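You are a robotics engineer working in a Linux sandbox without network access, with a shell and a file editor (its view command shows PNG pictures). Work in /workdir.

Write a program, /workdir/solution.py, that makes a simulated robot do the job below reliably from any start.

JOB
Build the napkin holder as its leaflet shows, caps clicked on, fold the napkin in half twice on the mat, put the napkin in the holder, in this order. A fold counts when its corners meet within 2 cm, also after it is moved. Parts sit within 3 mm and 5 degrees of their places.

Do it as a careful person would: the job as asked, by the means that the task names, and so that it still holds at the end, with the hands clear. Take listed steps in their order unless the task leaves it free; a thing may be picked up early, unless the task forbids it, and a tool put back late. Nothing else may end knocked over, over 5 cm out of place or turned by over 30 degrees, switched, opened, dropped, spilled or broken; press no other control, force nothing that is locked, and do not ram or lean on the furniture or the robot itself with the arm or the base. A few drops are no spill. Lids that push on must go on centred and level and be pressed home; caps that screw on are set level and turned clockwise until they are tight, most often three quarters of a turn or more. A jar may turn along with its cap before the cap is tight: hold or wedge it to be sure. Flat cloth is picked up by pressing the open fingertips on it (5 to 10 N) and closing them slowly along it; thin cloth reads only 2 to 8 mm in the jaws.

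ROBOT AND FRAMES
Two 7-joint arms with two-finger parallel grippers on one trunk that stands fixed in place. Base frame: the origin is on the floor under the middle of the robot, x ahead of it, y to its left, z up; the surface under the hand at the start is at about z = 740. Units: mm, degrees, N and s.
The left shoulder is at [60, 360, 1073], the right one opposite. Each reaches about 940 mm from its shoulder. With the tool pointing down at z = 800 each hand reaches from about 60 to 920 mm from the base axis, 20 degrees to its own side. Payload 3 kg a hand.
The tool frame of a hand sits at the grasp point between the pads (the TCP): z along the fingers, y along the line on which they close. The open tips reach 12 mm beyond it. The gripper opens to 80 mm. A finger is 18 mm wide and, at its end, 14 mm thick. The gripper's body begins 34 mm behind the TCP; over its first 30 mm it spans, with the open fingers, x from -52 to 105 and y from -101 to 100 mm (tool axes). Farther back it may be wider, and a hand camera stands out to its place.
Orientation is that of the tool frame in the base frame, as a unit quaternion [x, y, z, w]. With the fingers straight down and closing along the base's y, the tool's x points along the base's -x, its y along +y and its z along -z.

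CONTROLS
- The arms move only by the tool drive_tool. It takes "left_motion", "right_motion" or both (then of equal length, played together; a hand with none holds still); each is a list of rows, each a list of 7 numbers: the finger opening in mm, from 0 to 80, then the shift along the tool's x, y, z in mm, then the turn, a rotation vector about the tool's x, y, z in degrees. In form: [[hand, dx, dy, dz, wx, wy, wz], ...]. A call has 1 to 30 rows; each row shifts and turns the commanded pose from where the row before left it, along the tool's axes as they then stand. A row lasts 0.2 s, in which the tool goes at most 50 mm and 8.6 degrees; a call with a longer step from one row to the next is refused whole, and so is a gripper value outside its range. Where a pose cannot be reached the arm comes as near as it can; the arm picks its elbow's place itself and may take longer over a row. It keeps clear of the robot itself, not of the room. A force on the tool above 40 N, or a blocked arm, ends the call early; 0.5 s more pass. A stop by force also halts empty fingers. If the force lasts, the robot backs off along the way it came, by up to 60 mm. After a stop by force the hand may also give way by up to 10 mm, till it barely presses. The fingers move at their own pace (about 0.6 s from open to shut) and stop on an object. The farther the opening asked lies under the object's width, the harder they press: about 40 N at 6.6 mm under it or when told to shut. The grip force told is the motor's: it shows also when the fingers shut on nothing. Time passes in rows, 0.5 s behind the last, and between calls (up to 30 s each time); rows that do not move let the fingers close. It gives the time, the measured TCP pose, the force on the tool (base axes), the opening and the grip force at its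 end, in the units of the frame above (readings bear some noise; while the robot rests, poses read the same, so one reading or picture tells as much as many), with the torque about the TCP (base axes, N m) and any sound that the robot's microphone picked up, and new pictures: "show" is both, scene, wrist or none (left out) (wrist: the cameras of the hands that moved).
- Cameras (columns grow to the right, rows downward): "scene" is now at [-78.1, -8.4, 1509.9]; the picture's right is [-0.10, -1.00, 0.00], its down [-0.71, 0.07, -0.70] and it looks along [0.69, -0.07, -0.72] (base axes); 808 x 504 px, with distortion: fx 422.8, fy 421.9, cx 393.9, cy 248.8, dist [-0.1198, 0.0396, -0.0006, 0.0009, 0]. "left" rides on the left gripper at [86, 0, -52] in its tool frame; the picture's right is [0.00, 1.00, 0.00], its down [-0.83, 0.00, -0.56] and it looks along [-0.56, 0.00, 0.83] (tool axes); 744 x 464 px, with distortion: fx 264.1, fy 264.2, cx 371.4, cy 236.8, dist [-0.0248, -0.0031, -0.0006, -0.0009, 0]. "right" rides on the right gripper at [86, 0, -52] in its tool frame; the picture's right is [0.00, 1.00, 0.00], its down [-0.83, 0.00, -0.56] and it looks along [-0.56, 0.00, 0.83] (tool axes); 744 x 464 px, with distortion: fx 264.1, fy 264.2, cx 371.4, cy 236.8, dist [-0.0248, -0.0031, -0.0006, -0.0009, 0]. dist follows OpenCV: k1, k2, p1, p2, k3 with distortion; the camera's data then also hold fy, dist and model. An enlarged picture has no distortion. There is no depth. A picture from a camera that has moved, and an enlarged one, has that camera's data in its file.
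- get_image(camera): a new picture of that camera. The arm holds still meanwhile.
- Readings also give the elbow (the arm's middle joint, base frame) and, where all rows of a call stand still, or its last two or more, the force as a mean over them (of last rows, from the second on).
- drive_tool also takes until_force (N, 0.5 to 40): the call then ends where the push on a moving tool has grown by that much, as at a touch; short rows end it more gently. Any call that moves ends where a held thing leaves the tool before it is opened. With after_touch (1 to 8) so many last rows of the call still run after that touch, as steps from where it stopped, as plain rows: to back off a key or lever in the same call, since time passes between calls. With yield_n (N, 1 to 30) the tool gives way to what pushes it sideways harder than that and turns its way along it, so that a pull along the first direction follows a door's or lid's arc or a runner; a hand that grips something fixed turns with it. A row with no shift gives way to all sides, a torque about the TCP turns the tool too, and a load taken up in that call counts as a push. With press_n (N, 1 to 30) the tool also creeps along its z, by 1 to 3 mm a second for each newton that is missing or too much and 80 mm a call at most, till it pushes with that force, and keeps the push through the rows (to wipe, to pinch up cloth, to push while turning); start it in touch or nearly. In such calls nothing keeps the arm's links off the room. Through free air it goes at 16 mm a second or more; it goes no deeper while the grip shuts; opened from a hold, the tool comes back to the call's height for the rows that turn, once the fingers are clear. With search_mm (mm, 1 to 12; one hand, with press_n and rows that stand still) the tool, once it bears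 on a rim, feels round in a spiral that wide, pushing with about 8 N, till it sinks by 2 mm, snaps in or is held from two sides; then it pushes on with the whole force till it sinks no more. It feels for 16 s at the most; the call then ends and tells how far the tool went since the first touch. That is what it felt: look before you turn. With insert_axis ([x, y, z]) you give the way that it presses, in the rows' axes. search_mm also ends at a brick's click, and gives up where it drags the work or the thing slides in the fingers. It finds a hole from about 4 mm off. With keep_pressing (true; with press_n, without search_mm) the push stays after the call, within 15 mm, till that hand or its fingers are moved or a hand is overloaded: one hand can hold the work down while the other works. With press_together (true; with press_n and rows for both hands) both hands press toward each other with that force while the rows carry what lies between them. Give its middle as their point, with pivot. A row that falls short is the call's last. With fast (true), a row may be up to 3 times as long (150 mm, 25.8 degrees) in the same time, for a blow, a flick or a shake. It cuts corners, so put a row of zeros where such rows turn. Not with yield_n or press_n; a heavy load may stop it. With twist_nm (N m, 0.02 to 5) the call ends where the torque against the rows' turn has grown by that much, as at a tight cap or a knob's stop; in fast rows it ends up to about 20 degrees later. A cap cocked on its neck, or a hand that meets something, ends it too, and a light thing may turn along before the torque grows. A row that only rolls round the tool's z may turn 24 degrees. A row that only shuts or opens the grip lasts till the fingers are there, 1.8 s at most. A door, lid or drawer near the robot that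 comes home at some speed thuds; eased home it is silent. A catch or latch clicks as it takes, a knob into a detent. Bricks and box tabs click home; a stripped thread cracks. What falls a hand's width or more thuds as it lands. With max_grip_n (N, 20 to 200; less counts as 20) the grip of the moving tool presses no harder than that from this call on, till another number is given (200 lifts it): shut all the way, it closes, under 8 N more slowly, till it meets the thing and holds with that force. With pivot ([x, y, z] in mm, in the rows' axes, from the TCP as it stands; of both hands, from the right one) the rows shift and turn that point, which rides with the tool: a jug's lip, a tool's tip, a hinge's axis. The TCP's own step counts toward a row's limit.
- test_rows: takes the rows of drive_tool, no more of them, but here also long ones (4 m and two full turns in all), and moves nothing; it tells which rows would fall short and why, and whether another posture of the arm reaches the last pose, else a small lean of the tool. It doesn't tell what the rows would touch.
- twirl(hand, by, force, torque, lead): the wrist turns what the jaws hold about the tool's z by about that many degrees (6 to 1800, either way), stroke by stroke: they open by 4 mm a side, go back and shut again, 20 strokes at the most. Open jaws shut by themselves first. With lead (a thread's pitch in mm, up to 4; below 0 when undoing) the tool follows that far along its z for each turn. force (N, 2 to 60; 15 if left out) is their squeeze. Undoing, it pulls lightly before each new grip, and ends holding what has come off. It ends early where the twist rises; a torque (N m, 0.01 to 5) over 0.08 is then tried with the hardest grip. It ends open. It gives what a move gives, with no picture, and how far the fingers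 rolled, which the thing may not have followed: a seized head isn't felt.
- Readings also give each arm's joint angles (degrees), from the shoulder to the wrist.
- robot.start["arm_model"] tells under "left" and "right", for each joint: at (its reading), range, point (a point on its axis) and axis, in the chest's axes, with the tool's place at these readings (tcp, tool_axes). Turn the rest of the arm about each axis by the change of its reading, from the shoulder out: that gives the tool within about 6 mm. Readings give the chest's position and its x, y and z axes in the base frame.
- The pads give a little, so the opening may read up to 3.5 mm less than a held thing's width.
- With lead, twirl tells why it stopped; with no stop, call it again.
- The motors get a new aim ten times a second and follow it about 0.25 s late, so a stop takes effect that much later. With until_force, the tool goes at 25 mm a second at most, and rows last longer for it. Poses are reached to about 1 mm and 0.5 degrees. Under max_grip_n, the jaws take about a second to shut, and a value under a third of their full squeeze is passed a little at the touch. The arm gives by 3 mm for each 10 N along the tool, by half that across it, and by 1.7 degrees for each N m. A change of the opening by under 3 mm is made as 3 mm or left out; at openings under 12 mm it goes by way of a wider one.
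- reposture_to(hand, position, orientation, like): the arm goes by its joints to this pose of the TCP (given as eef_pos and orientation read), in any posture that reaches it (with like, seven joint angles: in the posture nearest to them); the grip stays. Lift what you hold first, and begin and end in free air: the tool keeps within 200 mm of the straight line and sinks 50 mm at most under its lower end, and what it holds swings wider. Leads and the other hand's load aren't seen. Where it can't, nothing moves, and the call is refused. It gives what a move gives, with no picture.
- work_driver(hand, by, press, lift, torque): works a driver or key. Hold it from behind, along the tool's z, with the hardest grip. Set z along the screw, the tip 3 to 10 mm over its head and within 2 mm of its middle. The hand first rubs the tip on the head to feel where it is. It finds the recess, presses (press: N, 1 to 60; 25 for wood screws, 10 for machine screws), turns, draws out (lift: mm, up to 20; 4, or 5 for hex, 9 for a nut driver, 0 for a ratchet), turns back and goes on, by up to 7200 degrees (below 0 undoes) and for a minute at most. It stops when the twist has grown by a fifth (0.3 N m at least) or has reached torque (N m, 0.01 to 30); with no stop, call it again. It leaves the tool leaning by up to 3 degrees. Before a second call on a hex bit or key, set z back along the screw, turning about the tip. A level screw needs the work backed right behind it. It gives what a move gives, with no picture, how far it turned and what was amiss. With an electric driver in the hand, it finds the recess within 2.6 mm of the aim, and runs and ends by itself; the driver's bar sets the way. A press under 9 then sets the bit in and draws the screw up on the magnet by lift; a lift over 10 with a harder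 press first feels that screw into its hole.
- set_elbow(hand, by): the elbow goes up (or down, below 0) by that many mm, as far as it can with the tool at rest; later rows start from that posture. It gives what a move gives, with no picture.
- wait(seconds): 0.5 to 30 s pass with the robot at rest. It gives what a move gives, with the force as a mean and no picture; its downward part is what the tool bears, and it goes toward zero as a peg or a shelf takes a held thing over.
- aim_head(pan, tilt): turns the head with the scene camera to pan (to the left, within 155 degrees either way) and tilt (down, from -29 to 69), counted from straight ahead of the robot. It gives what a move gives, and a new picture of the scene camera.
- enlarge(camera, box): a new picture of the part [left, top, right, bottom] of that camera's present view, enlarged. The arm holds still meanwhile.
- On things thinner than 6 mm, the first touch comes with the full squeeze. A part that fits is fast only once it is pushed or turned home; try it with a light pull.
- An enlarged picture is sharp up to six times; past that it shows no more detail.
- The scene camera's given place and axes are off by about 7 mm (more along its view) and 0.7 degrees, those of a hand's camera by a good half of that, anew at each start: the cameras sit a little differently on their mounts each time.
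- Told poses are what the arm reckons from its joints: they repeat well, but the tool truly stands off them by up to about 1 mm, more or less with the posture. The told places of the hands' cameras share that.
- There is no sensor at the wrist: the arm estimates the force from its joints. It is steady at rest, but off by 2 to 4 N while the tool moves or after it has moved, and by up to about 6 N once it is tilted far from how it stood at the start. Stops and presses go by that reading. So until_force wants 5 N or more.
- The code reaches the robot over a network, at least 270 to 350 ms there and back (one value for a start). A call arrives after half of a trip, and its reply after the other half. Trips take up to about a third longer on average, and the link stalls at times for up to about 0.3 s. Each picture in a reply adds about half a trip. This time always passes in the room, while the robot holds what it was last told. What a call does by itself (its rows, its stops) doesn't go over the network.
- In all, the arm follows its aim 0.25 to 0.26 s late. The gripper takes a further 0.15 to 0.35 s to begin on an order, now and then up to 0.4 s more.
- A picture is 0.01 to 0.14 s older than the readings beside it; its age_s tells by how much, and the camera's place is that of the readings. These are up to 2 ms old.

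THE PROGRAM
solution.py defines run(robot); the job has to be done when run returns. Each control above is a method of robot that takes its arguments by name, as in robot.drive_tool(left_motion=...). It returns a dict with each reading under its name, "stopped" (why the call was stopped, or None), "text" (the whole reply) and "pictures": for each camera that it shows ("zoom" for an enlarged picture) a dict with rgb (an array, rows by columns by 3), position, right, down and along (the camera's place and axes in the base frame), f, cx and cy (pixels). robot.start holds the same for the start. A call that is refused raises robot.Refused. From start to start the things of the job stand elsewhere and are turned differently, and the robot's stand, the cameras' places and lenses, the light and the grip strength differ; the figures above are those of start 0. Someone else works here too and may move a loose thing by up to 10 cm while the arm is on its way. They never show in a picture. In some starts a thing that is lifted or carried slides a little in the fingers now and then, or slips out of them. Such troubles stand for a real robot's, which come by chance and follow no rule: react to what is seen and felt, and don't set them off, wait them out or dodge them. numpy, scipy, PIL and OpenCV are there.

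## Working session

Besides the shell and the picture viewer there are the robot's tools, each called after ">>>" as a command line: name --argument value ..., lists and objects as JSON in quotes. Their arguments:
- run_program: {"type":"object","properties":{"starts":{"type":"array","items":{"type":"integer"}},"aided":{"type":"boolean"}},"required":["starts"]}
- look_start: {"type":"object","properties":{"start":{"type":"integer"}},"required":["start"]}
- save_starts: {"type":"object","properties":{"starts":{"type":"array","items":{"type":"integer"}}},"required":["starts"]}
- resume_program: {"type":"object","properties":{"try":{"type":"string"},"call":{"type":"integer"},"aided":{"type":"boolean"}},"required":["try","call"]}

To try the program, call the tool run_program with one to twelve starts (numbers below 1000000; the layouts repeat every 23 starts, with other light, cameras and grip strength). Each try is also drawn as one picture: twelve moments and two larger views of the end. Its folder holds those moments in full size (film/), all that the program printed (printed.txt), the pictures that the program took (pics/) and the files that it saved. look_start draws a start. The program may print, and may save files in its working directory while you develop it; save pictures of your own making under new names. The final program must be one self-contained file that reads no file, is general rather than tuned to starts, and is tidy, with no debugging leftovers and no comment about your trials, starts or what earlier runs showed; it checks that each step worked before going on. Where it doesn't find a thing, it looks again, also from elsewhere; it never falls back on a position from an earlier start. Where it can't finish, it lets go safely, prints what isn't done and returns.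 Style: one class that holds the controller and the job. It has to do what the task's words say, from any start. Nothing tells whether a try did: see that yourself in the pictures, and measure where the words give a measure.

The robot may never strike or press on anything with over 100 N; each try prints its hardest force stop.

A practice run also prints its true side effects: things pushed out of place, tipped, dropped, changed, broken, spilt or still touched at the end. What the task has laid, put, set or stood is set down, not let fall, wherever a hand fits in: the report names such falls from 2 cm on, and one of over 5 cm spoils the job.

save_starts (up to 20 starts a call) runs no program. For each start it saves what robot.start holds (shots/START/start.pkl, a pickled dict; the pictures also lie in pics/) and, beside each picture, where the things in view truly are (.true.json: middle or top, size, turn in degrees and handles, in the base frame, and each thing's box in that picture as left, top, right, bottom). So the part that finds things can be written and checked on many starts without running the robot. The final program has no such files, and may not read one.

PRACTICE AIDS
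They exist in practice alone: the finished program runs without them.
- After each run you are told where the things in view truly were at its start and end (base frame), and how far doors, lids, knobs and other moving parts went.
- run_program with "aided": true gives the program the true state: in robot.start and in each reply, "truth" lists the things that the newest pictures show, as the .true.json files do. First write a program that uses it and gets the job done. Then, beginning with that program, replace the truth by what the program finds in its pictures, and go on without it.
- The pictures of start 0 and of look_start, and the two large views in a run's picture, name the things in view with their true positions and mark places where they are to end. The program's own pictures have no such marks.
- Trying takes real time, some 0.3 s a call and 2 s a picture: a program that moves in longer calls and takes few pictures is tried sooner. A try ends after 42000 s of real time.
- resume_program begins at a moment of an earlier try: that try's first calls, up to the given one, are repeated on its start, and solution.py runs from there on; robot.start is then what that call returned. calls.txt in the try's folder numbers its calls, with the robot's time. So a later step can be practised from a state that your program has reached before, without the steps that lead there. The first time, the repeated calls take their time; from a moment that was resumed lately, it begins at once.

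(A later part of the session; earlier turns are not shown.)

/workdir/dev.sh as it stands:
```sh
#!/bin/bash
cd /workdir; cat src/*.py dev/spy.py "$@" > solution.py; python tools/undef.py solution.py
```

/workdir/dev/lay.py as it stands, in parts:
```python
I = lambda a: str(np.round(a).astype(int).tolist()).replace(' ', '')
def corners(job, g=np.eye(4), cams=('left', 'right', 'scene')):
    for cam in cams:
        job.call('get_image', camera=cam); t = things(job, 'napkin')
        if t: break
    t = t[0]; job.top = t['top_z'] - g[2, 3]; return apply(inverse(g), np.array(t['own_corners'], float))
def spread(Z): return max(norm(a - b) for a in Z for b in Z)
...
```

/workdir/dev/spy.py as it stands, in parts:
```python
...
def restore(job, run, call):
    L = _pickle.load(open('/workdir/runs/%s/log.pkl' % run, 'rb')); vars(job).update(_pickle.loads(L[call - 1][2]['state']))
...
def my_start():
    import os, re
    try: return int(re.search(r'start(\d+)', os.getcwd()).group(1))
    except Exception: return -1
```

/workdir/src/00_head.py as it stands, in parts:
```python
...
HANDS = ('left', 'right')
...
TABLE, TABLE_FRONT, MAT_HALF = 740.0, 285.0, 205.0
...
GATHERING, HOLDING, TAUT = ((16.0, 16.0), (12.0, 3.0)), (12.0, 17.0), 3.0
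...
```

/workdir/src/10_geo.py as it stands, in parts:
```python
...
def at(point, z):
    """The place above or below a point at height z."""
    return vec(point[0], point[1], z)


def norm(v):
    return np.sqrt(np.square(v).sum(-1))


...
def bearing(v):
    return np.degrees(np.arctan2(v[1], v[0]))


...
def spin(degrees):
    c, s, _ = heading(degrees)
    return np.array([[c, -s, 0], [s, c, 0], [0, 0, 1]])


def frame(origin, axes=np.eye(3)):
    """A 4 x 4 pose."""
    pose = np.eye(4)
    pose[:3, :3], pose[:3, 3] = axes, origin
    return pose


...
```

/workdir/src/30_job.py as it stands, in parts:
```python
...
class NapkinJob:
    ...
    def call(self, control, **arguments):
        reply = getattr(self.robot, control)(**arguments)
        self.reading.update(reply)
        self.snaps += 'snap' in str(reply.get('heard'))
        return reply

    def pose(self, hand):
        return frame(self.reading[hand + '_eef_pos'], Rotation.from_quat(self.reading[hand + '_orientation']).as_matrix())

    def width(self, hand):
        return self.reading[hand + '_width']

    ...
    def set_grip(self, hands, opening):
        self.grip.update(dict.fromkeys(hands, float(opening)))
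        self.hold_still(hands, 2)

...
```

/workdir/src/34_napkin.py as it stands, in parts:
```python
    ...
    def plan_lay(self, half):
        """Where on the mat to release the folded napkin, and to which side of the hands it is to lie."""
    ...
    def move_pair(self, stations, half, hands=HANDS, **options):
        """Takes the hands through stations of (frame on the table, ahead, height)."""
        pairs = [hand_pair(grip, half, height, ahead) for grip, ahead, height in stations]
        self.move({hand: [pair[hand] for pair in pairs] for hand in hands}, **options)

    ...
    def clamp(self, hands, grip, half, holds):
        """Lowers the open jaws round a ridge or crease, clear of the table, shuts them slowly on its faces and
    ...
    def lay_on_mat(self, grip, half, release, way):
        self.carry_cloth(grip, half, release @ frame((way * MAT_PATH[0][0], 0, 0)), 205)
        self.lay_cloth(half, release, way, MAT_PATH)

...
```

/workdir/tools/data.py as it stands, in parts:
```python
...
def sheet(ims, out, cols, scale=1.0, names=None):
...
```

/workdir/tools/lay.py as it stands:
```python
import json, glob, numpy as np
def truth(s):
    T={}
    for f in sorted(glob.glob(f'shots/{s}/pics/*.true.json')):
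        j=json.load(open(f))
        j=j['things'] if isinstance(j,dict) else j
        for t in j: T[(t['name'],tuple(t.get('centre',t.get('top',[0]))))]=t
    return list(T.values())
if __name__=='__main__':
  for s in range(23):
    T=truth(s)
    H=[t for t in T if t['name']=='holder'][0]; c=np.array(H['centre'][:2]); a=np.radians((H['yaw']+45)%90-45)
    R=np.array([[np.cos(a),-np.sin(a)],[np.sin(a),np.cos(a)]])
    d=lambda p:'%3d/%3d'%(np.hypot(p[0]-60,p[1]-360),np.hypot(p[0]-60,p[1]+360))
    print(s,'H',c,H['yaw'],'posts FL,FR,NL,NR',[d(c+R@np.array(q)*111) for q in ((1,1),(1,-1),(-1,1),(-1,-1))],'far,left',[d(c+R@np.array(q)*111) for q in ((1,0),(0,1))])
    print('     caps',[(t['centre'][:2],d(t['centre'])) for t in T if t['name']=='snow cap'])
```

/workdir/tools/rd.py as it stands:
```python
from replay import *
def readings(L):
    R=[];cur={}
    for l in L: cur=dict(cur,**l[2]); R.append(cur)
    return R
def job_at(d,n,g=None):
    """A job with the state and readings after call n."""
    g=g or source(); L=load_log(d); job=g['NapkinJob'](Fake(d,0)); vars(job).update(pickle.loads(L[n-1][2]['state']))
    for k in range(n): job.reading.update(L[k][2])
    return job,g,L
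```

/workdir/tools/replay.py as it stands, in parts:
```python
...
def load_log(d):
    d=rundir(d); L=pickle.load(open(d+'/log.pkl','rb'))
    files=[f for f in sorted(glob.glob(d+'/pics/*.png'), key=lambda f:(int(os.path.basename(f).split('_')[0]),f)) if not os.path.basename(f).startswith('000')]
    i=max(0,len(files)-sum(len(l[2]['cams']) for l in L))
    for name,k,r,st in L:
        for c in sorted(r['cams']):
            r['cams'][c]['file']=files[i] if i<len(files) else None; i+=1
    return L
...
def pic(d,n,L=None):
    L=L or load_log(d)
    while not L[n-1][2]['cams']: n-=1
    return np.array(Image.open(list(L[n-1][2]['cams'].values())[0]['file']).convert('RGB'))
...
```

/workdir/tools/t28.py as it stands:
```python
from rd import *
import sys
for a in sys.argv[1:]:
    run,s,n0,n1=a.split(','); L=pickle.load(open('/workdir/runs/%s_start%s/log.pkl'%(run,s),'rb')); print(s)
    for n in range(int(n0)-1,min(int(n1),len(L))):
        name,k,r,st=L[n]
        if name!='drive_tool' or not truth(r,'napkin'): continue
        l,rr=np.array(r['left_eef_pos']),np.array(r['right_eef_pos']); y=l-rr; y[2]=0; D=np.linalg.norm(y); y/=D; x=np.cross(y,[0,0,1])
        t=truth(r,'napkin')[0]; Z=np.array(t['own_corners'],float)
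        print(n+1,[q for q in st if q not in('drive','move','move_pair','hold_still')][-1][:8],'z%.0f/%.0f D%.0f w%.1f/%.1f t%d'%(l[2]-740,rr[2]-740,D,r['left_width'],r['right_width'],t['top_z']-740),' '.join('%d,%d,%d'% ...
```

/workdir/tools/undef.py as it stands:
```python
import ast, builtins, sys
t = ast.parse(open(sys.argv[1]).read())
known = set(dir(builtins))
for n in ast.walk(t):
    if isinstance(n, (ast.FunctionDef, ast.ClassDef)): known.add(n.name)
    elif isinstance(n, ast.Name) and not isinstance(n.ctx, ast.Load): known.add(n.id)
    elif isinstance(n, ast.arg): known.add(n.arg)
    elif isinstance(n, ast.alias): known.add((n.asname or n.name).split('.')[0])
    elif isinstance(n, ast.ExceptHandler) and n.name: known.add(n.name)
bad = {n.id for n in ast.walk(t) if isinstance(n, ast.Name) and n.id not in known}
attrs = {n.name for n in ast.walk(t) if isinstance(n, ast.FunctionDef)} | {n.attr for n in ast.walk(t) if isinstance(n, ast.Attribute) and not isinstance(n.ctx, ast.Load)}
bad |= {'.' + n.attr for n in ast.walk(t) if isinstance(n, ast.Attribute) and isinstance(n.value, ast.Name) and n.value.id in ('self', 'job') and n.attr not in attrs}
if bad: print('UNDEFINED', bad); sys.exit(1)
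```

>>> run_program --starts '[461,463,464,465,467,468,469,470,473,476,478,479]' --aided true

```text
start 461: the program ran to its end; ended at 614 s after 277 calls; force stops 0; side effects: none; picture: runs/245_start461/film.png
truly, at the start (base frame, mm): holder middle [623.0, 5.0, 768.0], turned -85.0 degrees; snowflake panel middle [591.0, -191.0, 764.0], turned -7.0 degrees; lettered panel middle [587.0, -227.0, 764.0], turned -7.0 degrees; snowflake panel middle [582.0, -263.0, 764.0], turned -7.0 degrees; lettered panel middle [578.0, -299.0, 764.0], turned -7.0 degrees; snow cap middle [791.0, -140.0, 750.0], turned -171.0 degrees; snow cap middle [801.0, 12.0, 750.0], turned -178.0 degrees; snow cap middle [788.0, -36.0, 750.0], turned -100.0 degrees; snow cap middle [792.0, -245.0, 750.0], turned 100.0 degrees; napkin middle [692.0, 365.0, 741.0], its own corners [[490.0, 489.0, 741.0], [567.0, 164.0, 741.0], [893.0, 248.0, 741.0], [818.0, 558.0, 741.0]], 98% lying open; mat top [710.0, 360.0, 740.0], turned 90.0 degrees; holder top [623.0, 5.0, 748.0], turned 95.0 degrees; panel rest middle [584.0, -245.0, 748.0], turned -97.0 degrees; long snowflake arm middle [585.0, -372.0, 746.0], turned -3.0 degrees; long snowflake arm middle [585.0, -438.0, 746.0], turned 1.0 degrees; long snowflake arm middle [735.0, -372.0, 746.0], turned 3.0 degrees
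truly, at the end (base frame, mm): holder middle [623.0, 5.0, 768.0], turned -85.0 degrees; snowflake panel middle [591.0, -191.0, 764.0], turned -7.0 degrees; lettered panel middle [587.0, -227.0, 764.0], turned -7.0 degrees; snowflake panel middle [582.0, -263.0, 764.0], turned -7.0 degrees; lettered panel middle [578.0, -299.0, 764.0], turned -7.0 degrees; snow cap middle [791.0, -140.0, 750.0], turned -171.0 degrees; snow cap middle [801.0, 12.0, 750.0], turned -178.0 degrees; snow cap middle [788.0, -36.0, 750.0], turned -100.0 degrees; snow cap middle [792.0, -245.0, 750.0], turned 100.0 degrees; napkin middle [515.0, 242.0, 741.0], its own corners [[624.0, 387.0, 741.0], [329.0, 244.0, 742.0], [331.0, 244.0, 741.0], [631.0, 384.0, 741.0]], 51% lying open; mat top [710.0, 360.0, 740.0], turned 90.0 degrees; holder top [623.0, 5.0, 748.0], turned 95.0 degrees
the ridge doesn't hold all the layers
the ridge doesn't hold all the layers
the ridge doesn't hold all the layers
the ridge doesn't hold all the layers
calls 277 time 614

start 463: the program ran to its end; ended at 337 s after 143 calls; force stops 0; side effects: none; picture: runs/245_start463/film.png
truly, at the start (base frame, mm): holder middle [586.0, 24.0, 768.0], turned -92.0 degrees; snowflake panel middle [652.0, -188.0, 764.0], turned -30.0 degrees; lettered panel middle [634.0, -219.0, 764.0], turned -30.0 degrees; snowflake panel middle [616.0, -250.0, 764.0], turned -30.0 degrees; lettered panel middle [598.0, -282.0, 764.0], turned -30.0 degrees; snow cap middle [815.0, 125.0, 750.0], turned 83.0 degrees; snow cap middle [769.0, 58.0, 750.0], turned -125.0 degrees; snow cap middle [773.0, -55.0, 750.0], turned 3.0 degrees; snow cap middle [790.0, -113.0, 750.0], turned 80.0 degrees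; napkin middle [710.0, 361.0, 741.0], its own corners [[525.0, 508.0, 741.0], [560.0, 177.0, 741.0], [894.0, 219.0, 741.0], [859.0, 536.0, 741.0]], 98% lying open; mat top [710.0, 360.0, 740.0], turned 90.0 degrees; holder top [586.0, 24.0, 748.0], turned 88.0 degrees; panel rest middle [625.0, -235.0, 748.0], turned -120.0 degrees; long snowflake arm middle [585.0, -372.0, 746.0], turned -3.0 degrees; long snowflake arm middle [735.0, -372.0, 746.0], turned 3.0 degrees; long snowflake arm middle [585.0, -438.0, 746.0], turned 1.0 degrees
truly, at the end (base frame, mm): holder middle [586.0, 24.0, 768.0], turned -92.0 degrees; snowflake panel middle [652.0, -188.0, 764.0], turned -30.0 degrees; lettered panel middle [634.0, -219.0, 764.0], turned -30.0 degrees; snowflake panel middle [616.0, -250.0, 764.0], turned -30.0 degrees; lettered panel middle [598.0, -282.0, 764.0], turned -30.0 degrees; snow cap middle [815.0, 125.0, 750.0], turned 83.0 degrees; snow cap middle [769.0, 58.0, 750.0], turned -125.0 degrees; snow cap middle [773.0, -55.0, 750.0], turned 3.0 degrees; snow cap middle [790.0, -113.0, 750.0], turned 80.0 degrees; napkin middle [615.0, 294.0, 742.0], its own corners [[709.0, 360.0, 744.0], [703.0, 359.0, 741.0], [707.0, 359.0, 741.0], [706.0, 358.0, 743.0]], 26% lying open; mat top [710.0, 360.0, 740.0], turned 90.0 degrees; holder top [586.0, 24.0, 748.0], turned 88.0 degrees
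calls 143 time 336

start 464: the program ran to its end; ended at 353 s after 160 calls; force stops 0; side effects: none; picture: runs/245_start464/film.png
truly, at the start (base frame, mm): holder middle [528.0, -69.0, 768.0], turned -97.0 degrees; snowflake panel middle [598.0, -237.0, 764.0], turned -1.0 degrees; lettered panel middle [597.0, -273.0, 764.0], turned -1.0 degrees; snowflake panel middle [597.0, -309.0, 764.0], turned -1.0 degrees; lettered panel middle [596.0, -345.0, 764.0], turned -1.0 degrees; snow cap middle [792.0, 12.0, 750.0], turned 35.0 degrees; snow cap middle [771.0, -329.0, 750.0], turned -46.0 degrees; snow cap middle [730.0, 7.0, 750.0], turned 44.0 degrees; snow cap middle [717.0, -163.0, 750.0], turned -54.0 degrees; napkin middle [737.0, 259.0, 741.0], its own corners [[557.0, 412.0, 741.0], [582.0, 80.0, 741.0], [917.0, 112.0, 741.0], [892.0, 430.0, 741.0]], 97% lying open; mat top [710.0, 260.0, 740.0], turned 90.0 degrees; holder top [528.0, -69.0, 748.0], turned 83.0 degrees; panel rest middle [597.0, -291.0, 748.0], turned -91.0 degrees; long snowflake arm middle [585.0, -472.0, 746.0], turned -3.0 degrees; long snowflake arm middle [735.0, -472.0, 746.0], turned 3.0 degrees; long snowflake arm middle [585.0, -538.0, 746.0], turned 1.0 degrees
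truly, at the end (base frame, mm): holder middle [528.0, -69.0, 768.0], turned -97.0 degrees; snowflake panel middle [598.0, -237.0, 764.0], turned -1.0 degrees; lettered panel middle [597.0, -273.0, 764.0], turned -1.0 degrees; snowflake panel middle [597.0, -309.0, 764.0], turned -1.0 degrees; lettered panel middle [596.0, -345.0, 764.0], turned -1.0 degrees; snow cap middle [792.0, 12.0, 750.0], turned 35.0 degrees; snow cap middle [771.0, -329.0, 750.0], turned -46.0 degrees; snow cap middle [730.0, 7.0, 750.0], turned 44.0 degrees; snow cap middle [717.0, -163.0, 750.0], turned -54.0 degrees; napkin middle [621.0, 202.0, 743.0], its own corners [[702.0, 283.0, 741.0], [720.0, 249.0, 741.0], [726.0, 242.0, 742.0], [724.0, 245.0, 742.0]], 28% lying open; mat top [710.0, 260.0, 740.0], turned 90.0 degrees; holder top [528.0, -69.0, 748.0], turned 83.0 degrees
the jaws don't hold all the layers
the jaws don't hold all the layers
calls 160 time 353

start 465: the program ran to its end; ended at 529 s after 253 calls; force stops 0; side effects: none; picture: runs/245_start465/film.png
truly, at the start (base frame, mm): holder middle [647.0, -97.0, 768.0], turned -84.0 degrees; snowflake panel middle [649.0, -290.0, 764.0], turned -9.0 degrees; lettered panel middle [643.0, -326.0, 764.0], turned -9.0 degrees; snowflake panel middle [638.0, -361.0, 764.0], turned -9.0 degrees; lettered panel middle [632.0, -397.0, 764.0], turned -9.0 degrees; snow cap middle [814.0, -24.0, 750.0], turned -109.0 degrees; snow cap middle [816.0, 42.0, 750.0], turned -106.0 degrees; snow cap middle [813.0, -125.0, 750.0], turned -93.0 degrees; snow cap middle [798.0, -356.0, 750.0], turned 149.0 degrees; napkin middle [652.0, 278.0, 741.0], its own corners [[496.0, 456.0, 741.0], [472.0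, 123.0, 741.0], [808.0, 105.0, 741.0], [831.0, 424.0, 741.0]], 98% lying open; mat top [710.0, 260.0, 740.0], turned 90.0 degrees; holder top [647.0, -97.0, 748.0], turned 96.0 degrees; panel rest middle [640.0, -344.0, 748.0], turned -99.0 degrees; long snowflake arm middle [585.0, -472.0, 746.0], turned -3.0 degrees; long snowflake arm middle [585.0, -538.0, 746.0], turned 1.0 degrees; long snowflake arm middle [735.0, -472.0, 746.0], turned 3.0 degrees
truly, at the end (base frame, mm): holder middle [647.0, -97.0, 768.0], turned -84.0 degrees; snowflake panel middle [649.0, -290.0, 764.0], turned -9.0 degrees; lettered panel middle [643.0, -326.0, 764.0], turned -9.0 degrees; snowflake panel middle [638.0, -361.0, 764.0], turned -9.0 degrees; lettered panel middle [632.0, -397.0, 764.0], turned -9.0 degrees; snow cap middle [814.0, -24.0, 750.0], turned -109.0 degrees; snow cap middle [816.0, 42.0, 750.0], turned -106.0 degrees; snow cap middle [813.0, -125.0, 750.0], turned -93.0 degrees; snow cap middle [798.0, -356.0, 750.0], turned 149.0 degrees; napkin middle [561.0, 149.0, 741.0], its own corners [[679.0, 285.0, 742.0], [378.0, 166.0, 742.0], [379.0, 166.0, 741.0], [688.0, 282.0, 741.0]], 51% lying open; mat top [710.0, 260.0, 740.0], turned 90.0 degrees; holder top [647.0, -97.0, 748.0], turned 96.0 degrees; napkin holder leaflet middle [944.0, -165.0, 873.0], turned -90.0 degrees
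the ridge doesn't hold all the layers
the ridge doesn't hold all the layers
the ridge doesn't hold all the layers
the ridge doesn't hold all the layers
calls 253 time 529

start 467: the program ran to its end; ended at 319 s after 137 calls; force stops 0; side effects: none; picture: runs/245_start467/film.png
truly, at the start (base frame, mm): holder middle [559.0, -68.0, 768.0], turned -177.0 degrees; snowflake panel middle [578.0, -290.0, 764.0], turned -8.0 degrees; lettered panel middle [573.0, -326.0, 764.0], turned -8.0 degrees; snowflake panel middle [568.0, -362.0, 764.0], turned -8.0 degrees; lettered panel middle [563.0, -397.0, 764.0], turned -8.0 degrees; snow cap middle [795.0, -30.0, 750.0], turned -82.0 degrees; snow cap middle [732.0, -6.0, 750.0], turned 103.0 degrees; snow cap middle [762.0, 37.0, 750.0], turned -117.0 degrees; snow cap middle [811.0, 38.0, 750.0], turned -51.0 degrees; napkin middle [687.0, 306.0, 741.0], its own corners [[485.0, 430.0, 741.0], [561.0, 105.0, 741.0], [887.0, 188.0, 741.0], [814.0, 498.0, 741.0]], 98% lying open; mat top [710.0, 260.0, 740.0], turned 90.0 degrees; holder top [559.0, -68.0, 748.0], turned 3.0 degrees; panel rest middle [571.0, -344.0, 748.0], turned -98.0 degrees; napkin holder leaflet middle [944.0, -165.0, 873.0], turned -90.0 degrees; long snowflake arm middle [585.0, -472.0, 746.0], turned -3.0 degrees; long snowflake arm middle [735.0, -472.0, 746.0], turned 3.0 degrees
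truly, at the end (base frame, mm): holder middle [559.0, -68.0, 768.0], turned -177.0 degrees; snowflake panel middle [578.0, -290.0, 764.0], turned -8.0 degrees; lettered panel middle [573.0, -326.0, 764.0], turned -8.0 degrees; snowflake panel middle [568.0, -362.0, 764.0], turned -8.0 degrees; lettered panel middle [563.0, -397.0, 764.0], turned -8.0 degrees; snow cap middle [795.0, -30.0, 750.0], turned -82.0 degrees; snow cap middle [732.0, -6.0, 750.0], turned 103.0 degrees; snow cap middle [762.0, 37.0, 750.0], turned -117.0 degrees; snow cap middle [811.0, 38.0, 750.0], turned -51.0 degrees; napkin middle [623.0, 222.0, 742.0], its own corners [[728.0, 270.0, 743.0], [720.0, 271.0, 741.0], [726.0, 270.0, 741.0], [725.0, 268.0, 742.0]], 26% lying open; mat top [710.0, 260.0, 740.0], turned 90.0 degrees; holder top [559.0, -68.0, 748.0], turned 3.0 degrees
calls 137 time 318

start 468: the program ran to its end; ended at 306 s after 132 calls; force stops 0; side effects: none; picture: runs/245_start468/film.png
truly, at the start (base frame, mm): holder middle [596.0, -195.0, 768.0], turned -90.0 degrees; snowflake panel middle [600.0, -393.0, 764.0], turned -19.0 degrees; lettered panel middle [588.0, -427.0, 764.0], turned -19.0 degrees; snowflake panel middle [576.0, -461.0, 764.0], turned -19.0 degrees; lettered panel middle [564.0, -495.0, 764.0], turned -19.0 degrees; snow cap middle [749.0, -299.0, 750.0], turned 10.0 degrees; snow cap middle [773.0, -105.0, 750.0], turned -121.0 degrees; snow cap middle [774.0, -236.0, 750.0], turned 73.0 degrees; snow cap middle [799.0, -289.0, 750.0], turned -128.0 degrees; napkin middle [737.0, 172.0, 741.0], its own corners [[557.0, 326.0, 741.0], [581.0, -7.0, 741.0], [916.0, 24.0, 741.0], [893.0, 342.0, 741.0]],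 98% lying open; mat top [710.0, 160.0, 740.0], turned 90.0 degrees; holder top [596.0, -195.0, 748.0], turned 90.0 degrees; panel rest middle [582.0, -444.0, 748.0], turned -109.0 degrees; long snowflake arm middle [585.0, -572.0, 746.0], turned -3.0 degrees
truly, at the end (base frame, mm): holder middle [596.0, -195.0, 768.0], turned -90.0 degrees; snowflake panel middle [600.0, -393.0, 764.0], turned -19.0 degrees; lettered panel middle [588.0, -427.0, 764.0], turned -19.0 degrees; snowflake panel middle [576.0, -461.0, 764.0], turned -19.0 degrees; lettered panel middle [564.0, -495.0, 764.0], turned -19.0 degrees; snow cap middle [749.0, -299.0, 750.0], turned 10.0 degrees; snow cap middle [773.0, -105.0, 750.0], turned -121.0 degrees; snow cap middle [774.0, -236.0, 750.0], turned 73.0 degrees; snow cap middle [799.0, -289.0, 750.0], turned -128.0 degrees; napkin middle [601.0, 65.0, 742.0], its own corners [[683.0, 144.0, 743.0], [678.0, 143.0, 741.0], [681.0, 142.0, 741.0], [680.0, 143.0, 742.0]], 25% lying open; mat top [710.0, 160.0, 740.0], turned 90.0 degrees; holder top [596.0, -195.0, 748.0], turned 90.0 degrees
calls 132 time 305

start 469: the program ran to its end; ended at 316 s after 140 calls; force stops 0; side effects: none; picture: runs/245_start469/film.png
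truly, at the start (base frame, mm): holder middle [611.0, -67.0, 768.0], turned -87.0 degrees; snowflake panel middle [548.0, -256.0, 764.0], turned -15.0 degrees; lettered panel middle [539.0, -291.0, 764.0], turned -15.0 degrees; snowflake panel middle [529.0, -326.0, 764.0], turned -15.0 degrees; lettered panel middle [520.0, -361.0, 764.0], turned -15.0 degrees; snow cap middle [804.0, -18.0, 750.0], turned -10.0 degrees; snow cap middle [751.0, -238.0, 750.0], turned -178.0 degrees; snow cap middle [758.0, -348.0, 750.0], turned -11.0 degrees; snow cap middle [810.0, -212.0, 750.0], turned -101.0 degrees; napkin middle [733.0, 291.0, 741.0], its own corners [[572.0, 464.0, 741.0], [558.0, 131.0, 741.0], [894.0, 123.0, 741.0], [907.0, 442.0, 741.0]], 97% lying open; mat top [710.0, 260.0, 740.0], turned 90.0 degrees; holder top [611.0, -67.0, 748.0], turned 93.0 degrees; panel rest middle [534.0, -309.0, 748.0], turned -105.0 degrees; long snowflake arm middle [585.0, -472.0, 746.0], turned -3.0 degrees; long snowflake arm middle [735.0, -472.0, 746.0], turned 3.0 degrees; napkin holder leaflet middle [943.0, -159.0, 873.0], turned -91.0 degrees
truly, at the end (base frame, mm): holder middle [611.0, -67.0, 768.0], turned -87.0 degrees; snowflake panel middle [548.0, -256.0, 764.0], turned -15.0 degrees; lettered panel middle [539.0, -291.0, 764.0], turned -15.0 degrees; snowflake panel middle [529.0, -326.0, 764.0], turned -15.0 degrees; lettered panel middle [520.0, -361.0, 764.0], turned -15.0 degrees; snow cap middle [804.0, -18.0, 750.0], turned -10.0 degrees; snow cap middle [751.0, -238.0, 750.0], turned -178.0 degrees; snow cap middle [758.0, -348.0, 750.0], turned -11.0 degrees; snow cap middle [810.0, -212.0, 750.0], turned -101.0 degrees; napkin middle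 [629.0, 235.0, 742.0], its own corners [[734.0, 284.0, 744.0], [728.0, 285.0, 741.0], [731.0, 284.0, 742.0], [730.0, 282.0, 743.0]], 27% lying open; mat top [710.0, 260.0, 740.0], turned 90.0 degrees; holder top [611.0, -67.0, 748.0], turned 93.0 degrees; star ornament pack middle [550.0, 760.0, 778.0], turned -90.0 degrees
calls 140 time 315

start 470: the program ran to its end; ended at 320 s after 139 calls; force stops 0; side effects: none; picture: runs/245_start470/film.png
truly, at the start (base frame, mm): holder middle [558.0, -74.0, 768.0], turned -87.0 degrees; snowflake panel middle [550.0, -252.0, 764.0], turned 3.0 degrees; lettered panel middle [552.0, -288.0, 764.0], turned 3.0 degrees; snowflake panel middle [554.0, -324.0, 764.0], turned 3.0 degrees; lettered panel middle [556.0, -360.0, 764.0], turned 3.0 degrees; snow cap middle [742.0, 35.0, 750.0], turned -73.0 degrees; snow cap middle [716.0, -7.0, 750.0], turned 178.0 degrees; snow cap middle [741.0, -176.0, 750.0], turned -119.0 degrees; snow cap middle [799.0, -136.0, 750.0], turned -112.0 degrees; napkin middle [735.0, 314.0, 741.0], its own corners [[553.0, 465.0, 741.0], [582.0, 132.0, 741.0], [917.0, 169.0, 741.0], [888.0, 487.0, 741.0]], 98% lying open; mat top [710.0, 260.0, 740.0], turned 90.0 degrees; holder top [558.0, -74.0, 748.0], turned 93.0 degrees; panel rest middle [553.0, -306.0, 748.0], turned -87.0 degrees; long snowflake arm middle [585.0, -472.0, 746.0], turned -3.0 degrees; long snowflake arm middle [735.0, -472.0, 746.0], turned 3.0 degrees; long snowflake arm middle [585.0, -538.0, 746.0], turned 1.0 degrees
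truly, at the end (base frame, mm): holder middle [558.0, -74.0, 768.0], turned -87.0 degrees; snowflake panel middle [550.0, -252.0, 764.0], turned 3.0 degrees; lettered panel middle [552.0, -288.0, 764.0], turned 3.0 degrees; snowflake panel middle [554.0, -324.0, 764.0], turned 3.0 degrees; lettered panel middle [556.0, -360.0, 764.0], turned 3.0 degrees; snow cap middle [742.0, 35.0, 750.0], turned -73.0 degrees; snow cap middle [716.0, -7.0, 750.0], turned 178.0 degrees; snow cap middle [741.0, -176.0, 750.0], turned -119.0 degrees; snow cap middle [799.0, -136.0, 750.0], turned -112.0 degrees; napkin middle [626.0, 217.0, 742.0], its own corners [[729.0, 267.0, 744.0], [725.0, 266.0, 741.0], [727.0, 265.0, 741.0], [726.0, 265.0, 743.0]], 26% lying open; mat top [710.0, 260.0, 740.0], turned 90.0 degrees; holder top [558.0, -74.0, 748.0], turned 93.0 degrees
calls 139 time 320

start 473: the program ran to its end; ended at 310 s after 138 calls; force stops 0; side effects: none; picture: runs/245_start473/film.png
truly, at the start (base frame, mm): holder middle [584.0, -102.0, 768.0], turned 94.0 degrees; snowflake panel middle [618.0, -285.0, 764.0], turned -1.0 degrees; lettered panel middle [617.0, -321.0, 764.0], turned -1.0 degrees; snowflake panel middle [617.0, -357.0, 764.0], turned -1.0 degrees; lettered panel middle [616.0, -393.0, 764.0], turned -1.0 degrees; snow cap middle [786.0, -245.0, 750.0], turned 57.0 degrees; snow cap middle [756.0, -46.0, 750.0], turned -103.0 degrees; snow cap middle [773.0, -317.0, 750.0], turned -164.0 degrees; snow cap middle [794.0, -91.0, 750.0], turned -114.0 degrees; napkin middle [742.0, 318.0, 741.0], its own corners [[548.0, 453.0, 741.0], [605.0, 124.0, 741.0], [935.0, 189.0, 741.0], [879.0, 503.0, 741.0]], 98%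 lying open; mat top [710.0, 260.0, 740.0], turned 90.0 degrees; holder top [584.0, -102.0, 748.0], turned -86.0 degrees; panel rest middle [617.0, -339.0, 748.0], turned -91.0 degrees; long snowflake arm middle [585.0, -472.0, 746.0], turned -3.0 degrees; long snowflake arm middle [735.0, -472.0, 746.0], turned 3.0 degrees; long snowflake arm middle [585.0, -538.0, 746.0], turned 1.0 degrees
truly, at the end (base frame, mm): holder middle [584.0, -102.0, 768.0], turned 94.0 degrees; snowflake panel middle [618.0, -285.0, 764.0], turned -1.0 degrees; lettered panel middle [617.0, -321.0, 764.0], turned -1.0 degrees; snowflake panel middle [617.0, -357.0, 764.0], turned -1.0 degrees; lettered panel middle [616.0, -393.0, 764.0], turned -1.0 degrees; snow cap middle [786.0, -245.0, 750.0], turned 57.0 degrees; snow cap middle [756.0, -46.0, 750.0], turned -103.0 degrees; snow cap middle [773.0, -317.0, 750.0], turned -164.0 degrees; snow cap middle [794.0, -91.0, 750.0], turned -114.0 degrees; napkin middle [621.0, 203.0, 742.0], its own corners [[726.0, 251.0, 743.0], [719.0, 253.0, 741.0], [723.0, 252.0, 742.0], [723.0, 249.0, 742.0]], 26% lying open; mat top [710.0, 260.0, 740.0], turned 90.0 degrees; holder top [584.0, -102.0, 748.0], turned -86.0 degrees
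calls 138 time 309

start 476: the program ran to its end; ended at 325 s after 141 calls; force stops 0; side effects: none; picture: runs/245_start476/film.png
truly, at the start (base frame, mm): holder middle [540.0, -81.0, 768.0], turned 171.0 degrees; snowflake panel middle [627.0, -296.0, 764.0], turned 10.0 degrees; lettered panel middle [633.0, -331.0, 764.0], turned 10.0 degrees; snowflake panel middle [640.0, -367.0, 764.0], turned 10.0 degrees; lettered panel middle [646.0, -402.0, 764.0], turned 10.0 degrees; snow cap middle [715.0, -80.0, 750.0], turned -77.0 degrees; snow cap middle [758.0, -163.0, 750.0], turned 77.0 degrees; snow cap middle [793.0, -223.0, 750.0], turned 113.0 degrees; snow cap middle [794.0, -319.0, 750.0], turned -55.0 degrees; napkin middle [746.0, 309.0, 741.0], its own corners [[571.0, 468.0, 741.0], [585.0, 135.0, 741.0], [920.0, 155.0, 741.0], [907.0, 474.0, 741.0]], 97% lying open; mat top [710.0, 260.0, 740.0], turned 90.0 degrees; holder top [540.0, -81.0, 748.0], turned -9.0 degrees; panel rest middle [637.0, -349.0, 748.0], turned -80.0 degrees; long snowflake arm middle [585.0, -472.0, 746.0], turned -3.0 degrees; long snowflake arm middle [585.0, -538.0, 746.0], turned 1.0 degrees
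truly, at the end (base frame, mm): holder middle [540.0, -81.0, 768.0], turned 171.0 degrees; snowflake panel middle [627.0, -296.0, 764.0], turned 10.0 degrees; lettered panel middle [633.0, -331.0, 764.0], turned 10.0 degrees; snowflake panel middle [640.0, -367.0, 764.0], turned 10.0 degrees; lettered panel middle [646.0, -402.0, 764.0], turned 10.0 degrees; snow cap middle [715.0, -80.0, 750.0], turned -77.0 degrees; snow cap middle [758.0, -163.0, 750.0], turned 77.0 degrees; snow cap middle [793.0, -223.0, 750.0], turned 113.0 degrees; snow cap middle [794.0, -319.0, 750.0], turned -55.0 degrees; napkin middle [621.0, 196.0, 742.0], its own corners [[725.0, 245.0, 743.0], [718.0, 246.0, 741.0], [723.0, 244.0, 741.0], [722.0, 243.0, 742.0]], 26% lying open; mat top [710.0, 260.0, 740.0], turned 90.0 degrees; holder top [540.0, -81.0, 748.0], turned -9.0 degrees
calls 141 time 324

start 478: the program ran to its end; ended at 352 s after 142 calls; force stops 0; side effects: none; picture: runs/245_start478/film.png
truly, at the start (base frame, mm): holder middle [610.0, -100.0, 768.0], turned -88.0 degrees; snowflake panel middle [564.0, -292.0, 764.0], turned 3.0 degrees; lettered panel middle [566.0, -328.0, 764.0], turned 3.0 degrees; snowflake panel middle [568.0, -364.0, 764.0], turned 3.0 degrees; lettered panel middle [570.0, -400.0, 764.0], turned 3.0 degrees; snow cap middle [768.0, -99.0, 750.0], turned -75.0 degrees; snow cap middle [806.0, -148.0, 750.0], turned -164.0 degrees; snow cap middle [722.0, -349.0, 750.0], turned -90.0 degrees; snow cap middle [786.0, -252.0, 750.0], turned -52.0 degrees; napkin middle [680.0, 281.0, 741.0], its own corners [[533.0, 466.0, 741.0], [493.0, 135.0, 741.0], [828.0, 101.0, 741.0], [865.0, 418.0, 741.0]],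 98% lying open; mat top [710.0, 260.0, 740.0], turned 90.0 degrees; holder top [610.0, -100.0, 748.0], turned 92.0 degrees; panel rest middle [567.0, -346.0, 748.0], turned -87.0 degrees; long snowflake arm middle [585.0, -472.0, 746.0], turned -3.0 degrees; long snowflake arm middle [585.0, -538.0, 746.0], turned 1.0 degrees; long snowflake arm middle [735.0, -472.0, 746.0], turned 3.0 degrees
truly, at the end (base frame, mm): holder middle [610.0, -100.0, 768.0], turned -88.0 degrees; snowflake panel middle [564.0, -292.0, 764.0], turned 3.0 degrees; lettered panel middle [566.0, -328.0, 764.0], turned 3.0 degrees; snowflake panel middle [568.0, -364.0, 764.0], turned 3.0 degrees; lettered panel middle [570.0, -400.0, 764.0], turned 3.0 degrees; snow cap middle [768.0, -99.0, 750.0], turned -75.0 degrees; snow cap middle [806.0, -148.0, 750.0], turned -164.0 degrees; snow cap middle [722.0, -349.0, 750.0], turned -90.0 degrees; snow cap middle [786.0, -252.0, 750.0], turned -52.0 degrees; napkin middle [627.0, 205.0, 742.0], its own corners [[731.0, 252.0, 744.0], [725.0, 254.0, 741.0], [728.0, 253.0, 742.0], [727.0, 252.0, 743.0]], 26% lying open; mat top [710.0, 260.0, 740.0], turned 90.0 degrees; holder top [610.0, -100.0, 748.0], turned 92.0 degrees
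the jaws don't hold the napkin
calls 142 time 352

start 479: the program ran to its end; ended at 595 s after 268 calls; force stops 0; side effects: none; picture: runs/245_start479/film.png
truly, at the start (base frame, mm): holder middle [596.0, -92.0, 768.0], turned -87.0 degrees; snowflake panel middle [583.0, -257.0, 764.0], turned 0.0 degrees; lettered panel middle [583.0, -293.0, 764.0], turned 0.0 degrees; snowflake panel middle [583.0, -329.0, 764.0], turned 0.0 degrees; lettered panel middle [583.0, -365.0, 764.0], turned 0.0 degrees; snow cap middle [809.0, 44.0, 750.0], turned -147.0 degrees; snow cap middle [781.0, -103.0, 750.0], turned -62.0 degrees; snow cap middle [737.0, -302.0, 750.0], turned 151.0 degrees; snow cap middle [791.0, -216.0, 750.0], turned 111.0 degrees; napkin middle [683.0, 305.0, 741.0], its own corners [[492.0, 444.0, 741.0], [542.0, 115.0, 741.0], [873.0, 171.0, 741.0], [825.0, 487.0, 741.0]], 98% lying open; mat top [710.0, 260.0, 740.0], turned 90.0 degrees; holder top [596.0, -92.0, 748.0], turned 93.0 degrees; panel rest middle [583.0, -311.0, 748.0], turned -90.0 degrees; long snowflake arm middle [585.0, -472.0, 746.0], turned -3.0 degrees; long snowflake arm middle [735.0, -472.0, 746.0], turned 3.0 degrees; napkin holder leaflet middle [944.0, -165.0, 873.0], turned -90.0 degrees
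truly, at the end (base frame, mm): holder middle [596.0, -92.0, 768.0], turned -87.0 degrees; snowflake panel middle [583.0, -257.0, 764.0], turned 0.0 degrees; lettered panel middle [583.0, -293.0, 764.0], turned 0.0 degrees; snowflake panel middle [583.0, -329.0, 764.0], turned 0.0 degrees; lettered panel middle [583.0, -365.0, 764.0], turned 0.0 degrees; snow cap middle [809.0, 44.0, 750.0], turned -147.0 degrees; snow cap middle [781.0, -103.0, 750.0], turned -62.0 degrees; snow cap middle [737.0, -302.0, 750.0], turned 151.0 degrees; snow cap middle [791.0, -216.0, 750.0], turned 111.0 degrees; napkin middle [562.0, 151.0, 741.0], its own corners [[705.0, 262.0, 741.0], [384.0, 200.0, 742.0], [384.0, 200.0, 741.0], [710.0, 259.0, 741.0]], 51% lying open; mat top [710.0, 260.0, 740.0], turned 90.0 degrees; holder top [596.0, -92.0, 748.0], turned 93.0 degrees; panel rest middle [583.0, -311.0, 748.0], turned -90.0 degrees; napkin holder leaflet middle [944.0, -165.0, 873.0], turned -90.0 degrees
the ridge doesn't hold all the layers
the ridge doesn't hold all the layers
the ridge doesn't hold all the layers
the ridge doesn't hold all the layers
calls 268 time 595
```

```bash
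cd /workdir; for d in runs/245_*; do echo ${d: -3} $(cat $d/summary.txt); done
```

```text
461 V32,19 drag f6 drag a18 a11 a11 !ridge doesn't ho#110 drag a11 a13 a12 !ridge doesn't ho#165 drag a13 a14 a18 !ridge doesn't ho#220 drag a11 a13 a12 !ridge doesn't ho#275 !ep failed again #277
463 V26,16 drag f7 drag a22 (4.4/4.0) e7[2,-4,-1,0]t15 (4.4/4.0) e6[3,-3,1,0]t17
464 V32,19 drag f6 drag a14 a11 a10 (3.9/3.5) e19[-13,-9,-1,-2]t22 !jaws don't hold #139 !jaws don't hold #159 !ep failed again #160
465 V30,17 f6 drag a13 a11 a10 !ridge doesn't ho#95 drag a10 a10 a10 !ridge doesn't ho#148 drag a12 a12 a14 !ridge doesn't ho#199 drag a13 a12 a13 !ridge doesn't ho#251 !ep failed again #253
467 V32,19 drag f7 drag a15 a12 a11 (4.0/4.0) e17[1,-16,-4,-4]t17 (4.2/4.0) e8[3,-5,1,1]t14
468 V30,17 drag f6 drag a18 (4.2/4.0) e10[0,-10,-2,-4]t17 (4.6/4.0) e5[4,-2,2,0]t14
469 V26,16 drag f7 drag a15 a13 a12 a10 (3.4/3.9) e10[1,-10,0,-1]t16 (4.4/3.9) e6[3,-3,0,0]t14
470 V32,19 drag f7 drag a17 a14 a11 (4.6/3.8) e10[2,-9,1,-2]t17 (4.3/2.6) e5[2,-2,0,-1]t13
473 V32,19 drag f8 drag a16 a14 a12 (3.9/4.3) e8[0,-8,-1,-2]t17 (4.3/4.3) e7[5,-3,1,2]t14
476 V32,19 drag f7 drag a15 a13 a12 (3.4/3.8) e13[-2,-15,-5,-5]t17 (4.2/3.4) e7[2,-5,1,0]t15
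478 V26,16 !jaws don't hold #36 f8 drag a17 (4.4/4.0) e9[3,-6,0,-1]t15 (4.6/4.0) e7[5,-2,1,1]t13
479 V32,19 drag f7 drag a19 !ridge doesn't ho#102 drag a13 a14 a14 !ridge doesn't ho#151 drag drag a15 a14 a14 !ridge doesn't ho#213 drag a15 a15 a15 !ridge doesn't ho#266 !ep failed again #268
```

```bash
cd /workdir/tools; cat > t31.py <<'E'
from rd import *
import sys
ims=[];labs=[]
for s in sys.argv[2].split(','):
    d='/workdir/runs/%s_start%s'%(sys.argv[1],s); L=load_log(d); c=0
    for n,(name,k,r,st) in enumerate(L):
        if name=='get_image' and 'pinch_two_layers' in st and c<int(sys.argv[3]):
            c+=1; ims.append(cv2.resize(pic(d,n+1,L)[275:405,272:472],None,fx=1.25,fy=1.25,interpolation=cv2.INTER_CUBIC)); labs.append('%s #%d'%(s,n+1))
    while c<int(sys.argv[3]): c+=1; ims.append(ims[-1]*0); labs.append('')
sheet(ims,'/workdir/v/a.png',6,1.0,labs)
E
python t31.py 245 461,465,479,464,467,470,473,463 3; python t28.py 245,461,88,110 245,479,88,102 245,473,84,104
```

```text
461
88 pinch_tw z14/19 D156 w50.1/16.5 t18 169,-3,2 -167,-1,2 -164,-5,1 164,-7,1 
89 pinch_tw z14/25 D155 w50.1/16.5 t18 170,-5,2 -167,0,2 -164,-3,1 164,-8,1 
90 set_grip z14/25 D155 w50.1/30.5 t18 169,-4,2 -167,0,2 -165,-4,1 164,-7,1 
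91 clamp z14/22 D141 w50.1/30.5 t18 169,-4,2 -167,0,2 -164,-3,1 164,-8,1 
92 clamp z14/18 D141 w50.1/30.5 t18 170,-5,2 -166,0,2 -164,-3,1 164,-7,1 
93 clamp z14/18 D141 w50.1/2.5 t19 168,-5,2 -166,-1,2 -164,-5,1 162,-8,1 
94 clamp z14/35 D141 w50.1/2.5 t36 168,-7,2 -166,-4,2 -164,-7,1 162,-10,1 
95 pinch_tw z20/22 D142 w50.1/2.5 t23 169,-8,2 -165,-5,2 -163,-8,1 163,-12,1 
96 pinch_tw z22/22 D141 w50.1/2.5 t23 156,9,2 -154,12,2 -153,9,1 150,5,1 
98 pinch_tw z22/22 D141 w50.1/2.5 t25 154,11,2 -153,12,2 -151,9,1 149,7,1 
100 pinch_tw z22/22 D140 w50.1/2.5 t28 153,13,2 -150,15,2 -150,13,1 148,9,1 
102 set_grip z22/22 D140 w30.2/30.5 t26 148,16,1 -150,16,2 -150,13,1 148,9,1 
103 clamp z23/23 D142 w30.2/30.5 t26 149,13,1 -150,15,2 -150,12,1 147,7,1 
104 clamp z18/18 D141 w30.2/30.5 t23 149,13,1 -150,15,2 -149,12,1 148,7,1 
105 clamp z18/18 D140 w11.5/2.5 t21 137,22,1 -151,14,2 -150,12,1 144,12,1 
106 set_grip z18/18 D140 w30.5/30.5 t26 138,22,1 -151,14,2 -150,12,1 144,12,1 
107 press_on z20/20 D141 w30.5/30.5 t26 138,21,1 -151,15,2 -150,13,1 144,11,1 
108 press_on z16/17 D141 w30.5/30.5 t21 137,22,1 -151,13,2 -150,12,1 144,11,1 
109 press_on z14/14 D140 w30.5/29.7 t18 137,23,1 -151,15,2 -151,12,1 143,12,1 
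110 gather z14/14 D141 w71.7/72.0 t13 156,17,1 -169,13,2 -168,11,1 162,9,1 
479
88 clamp z14/18 D141 w50.2/30.0 t18 168,0,2 -167,-3,2 -166,-5,1 163,-2,1 
89 clamp z14/18 D141 w50.2/2.4 t18 168,-3,2 -167,-2,2 -166,-5,1 161,-6,1 
90 clamp z14/36 D141 w50.2/2.4 t35 166,-5,2 -166,-4,2 -165,-7,1 161,-7,1 
91 pinch_tw z19/22 D142 w50.2/2.4 t22 167,-8,2 -165,-4,2 -163,-7,1 162,-10,1 
92 pinch_tw z22/22 D143 w50.2/2.4 t26 154,8,2 -151,12,2 -151,9,1 150,6,1 
94 set_grip z22/22 D143 w30.2/30.2 t23 149,11,1 -152,12,2 -152,9,1 150,6,1 
95 clamp z23/23 D141 w30.2/30.2 t24 149,12,1 -151,16,2 -151,12,1 151,5,1 
96 clamp z18/19 D142 w30.2/30.2 t22 149,12,1 -151,14,2 -150,11,1 151,6,1 
97 clamp z18/18 D142 w10.8/2.4 t23 136,19,1 -149,14,1 -150,10,1 146,10,1 
98 set_grip z18/18 D142 w29.7/30.5 t23 136,19,1 -149,14,1 -150,11,1 146,10,1 
99 press_on z20/19 D142 w29.7/30.5 t23 136,18,1 -149,15,1 -150,12,1 146,9,1 
100 press_on z16/17 D142 w29.7/30.5 t23 136,18,1 -149,15,1 -150,12,1 146,9,1 
101 press_on z14/13 D141 w29.7/30.5 t18 136,18,1 -150,16,1 -151,13,1 145,10,1 
102 gather z14/13 D141 w71.8/71.8 t10 156,14,2 -168,14,1 -168,11,1 162,8,1 
473
84 gather z14/14 D154 w49.9/24.2 t17 168,1,2 -167,0,2 -165,-3,1 162,-2,1 
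85 gather z14/13 D154 w49.9/14.8 t17 168,-2,2 -167,-4,2 -166,-6,1 162,-6,1 
86 pinch_tw z14/20 D156 w49.9/14.8 t17 168,1,2 -168,-3,2 -167,-6,1 162,-2,1 
87 pinch_tw z14/24 D154 w49.9/14.8 t17 168,0,2 -168,-2,2 -167,-5,1 162,-4,1 
88 set_grip z14/24 D154 w49.9/30.0 t17 168,0,2 -168,-2,2 -167,-5,1 162,-3,1 
89 clamp z14/22 D141 w49.9/30.0 t17 168,1,2 -168,-3,2 -167,-5,1 162,-2,1 
90 clamp z14/18 D141 w49.9/30.0 t17 168,0,2 -168,-2,2 -167,-4,1 162,-4,1 
91 clamp z14/19 D141 w49.9/4.3 t18 167,-2,2 -168,-4,2 -165,-6,1 162,-6,1 
92 clamp z14/36 D141 w49.9/4.3 t34 167,-4,2 -167,-4,2 -164,-7,1 161,-7,1 
93 pinch_tw z18/22 D142 w49.9/4.3 t21 168,-7,2 -164,-3,2 -163,-6,1 162,-10,1 
94 pinch_tw z23/21 D141 w49.9/4.3 t21 156,10,2 -154,11,2 -154,10,1 152,6,1 
96 pinch_tw z21/22 D142 w49.9/4.3 t21 156,9,2 -151,12,2 -150,11,1 150,5,1 
98 pinch_tw z23/22 D140 w49.9/4.3 t22 154,12,2 -150,16,2 -149,14,1 150,8,1 
100 set_grip z23/22 D140 w30.0/30.0 t22 155,13,2 -150,16,2 -149,13,1 150,9,1 
101 clamp z23/23 D141 w30.0/30.0 t22 155,13,2 -150,15,2 -149,13,1 150,10,1 
102 clamp z19/18 D142 w30.0/30.0 t23 154,13,2 -151,13,2 -150,10,1 149,9,1 
103 clamp z19/18 D141 w3.9/4.3 t22 149,15,2 -150,14,2 -150,11,1 147,11,1 
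104 clamp z36/36 D141 w3.9/4.3 t40 145,15,2 -146,13,2 -146,10,1 142,10,1 
```

View /workdir/v/a.png

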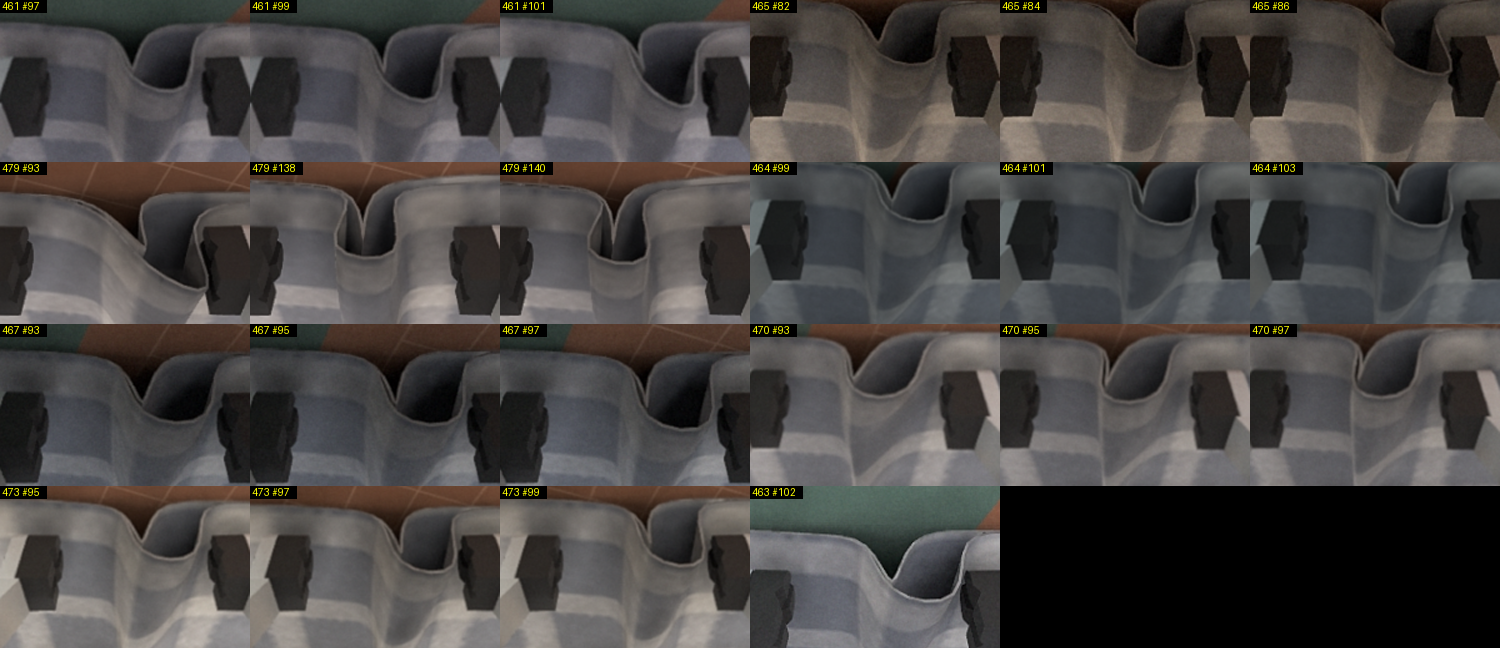

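```bash
cd /workdir; cat > dev/u2.py <<'E'
def main(job):
    s = my_start(); restore(job, '245_start%d' % s, {461: 97, 465: 82, 479: 93, 464: 99, 467: 93}[s]); job.grip = {'left': 50.0, 'right': 2.0}
    l, r = (job.pose(h)[:3, 3] for h in HANDS); hold = frame(at((l + r) / 2, TABLE), spin(bearing(l - r) - 90)); half = norm(l - r) / 2
    out = []; W = lambda: '/'.join('%.1f' % job.width(h) for h in HANDS)
    def shot(): job.call('enlarge', camera='left', box=[272, 265, 472, 415]); out.append(I(corners(job, hold)[:, 0]))
    job.move_pair([(hold, 0, 42)], half, ['left'], step=8); job.set_grip(HANDS, OPEN); shot()
    job.move_pair([(hold, 0, 23)], half, step=8); job.move_pair([(hold, 0, 18)], half, step=4); shot()
    ok = job.clamp(HANDS, hold, half, job.holds_four_layers); out.append('%s %s' % (ok, W())); shot()
    if ok:
        release, way = job.plan_lay(half + TAUT); job.lay_on_mat(hold, half + TAUT, release, way); Z = corners(job, release)
        out.append('e%d%st%d' % (spread(Z), I(Z[:, 0] * way - 150), job.top))
    print(*out)
OPEN = 30
E
./dev.sh dev/u2.py dev/lay.py
```

```text
(no output)
```

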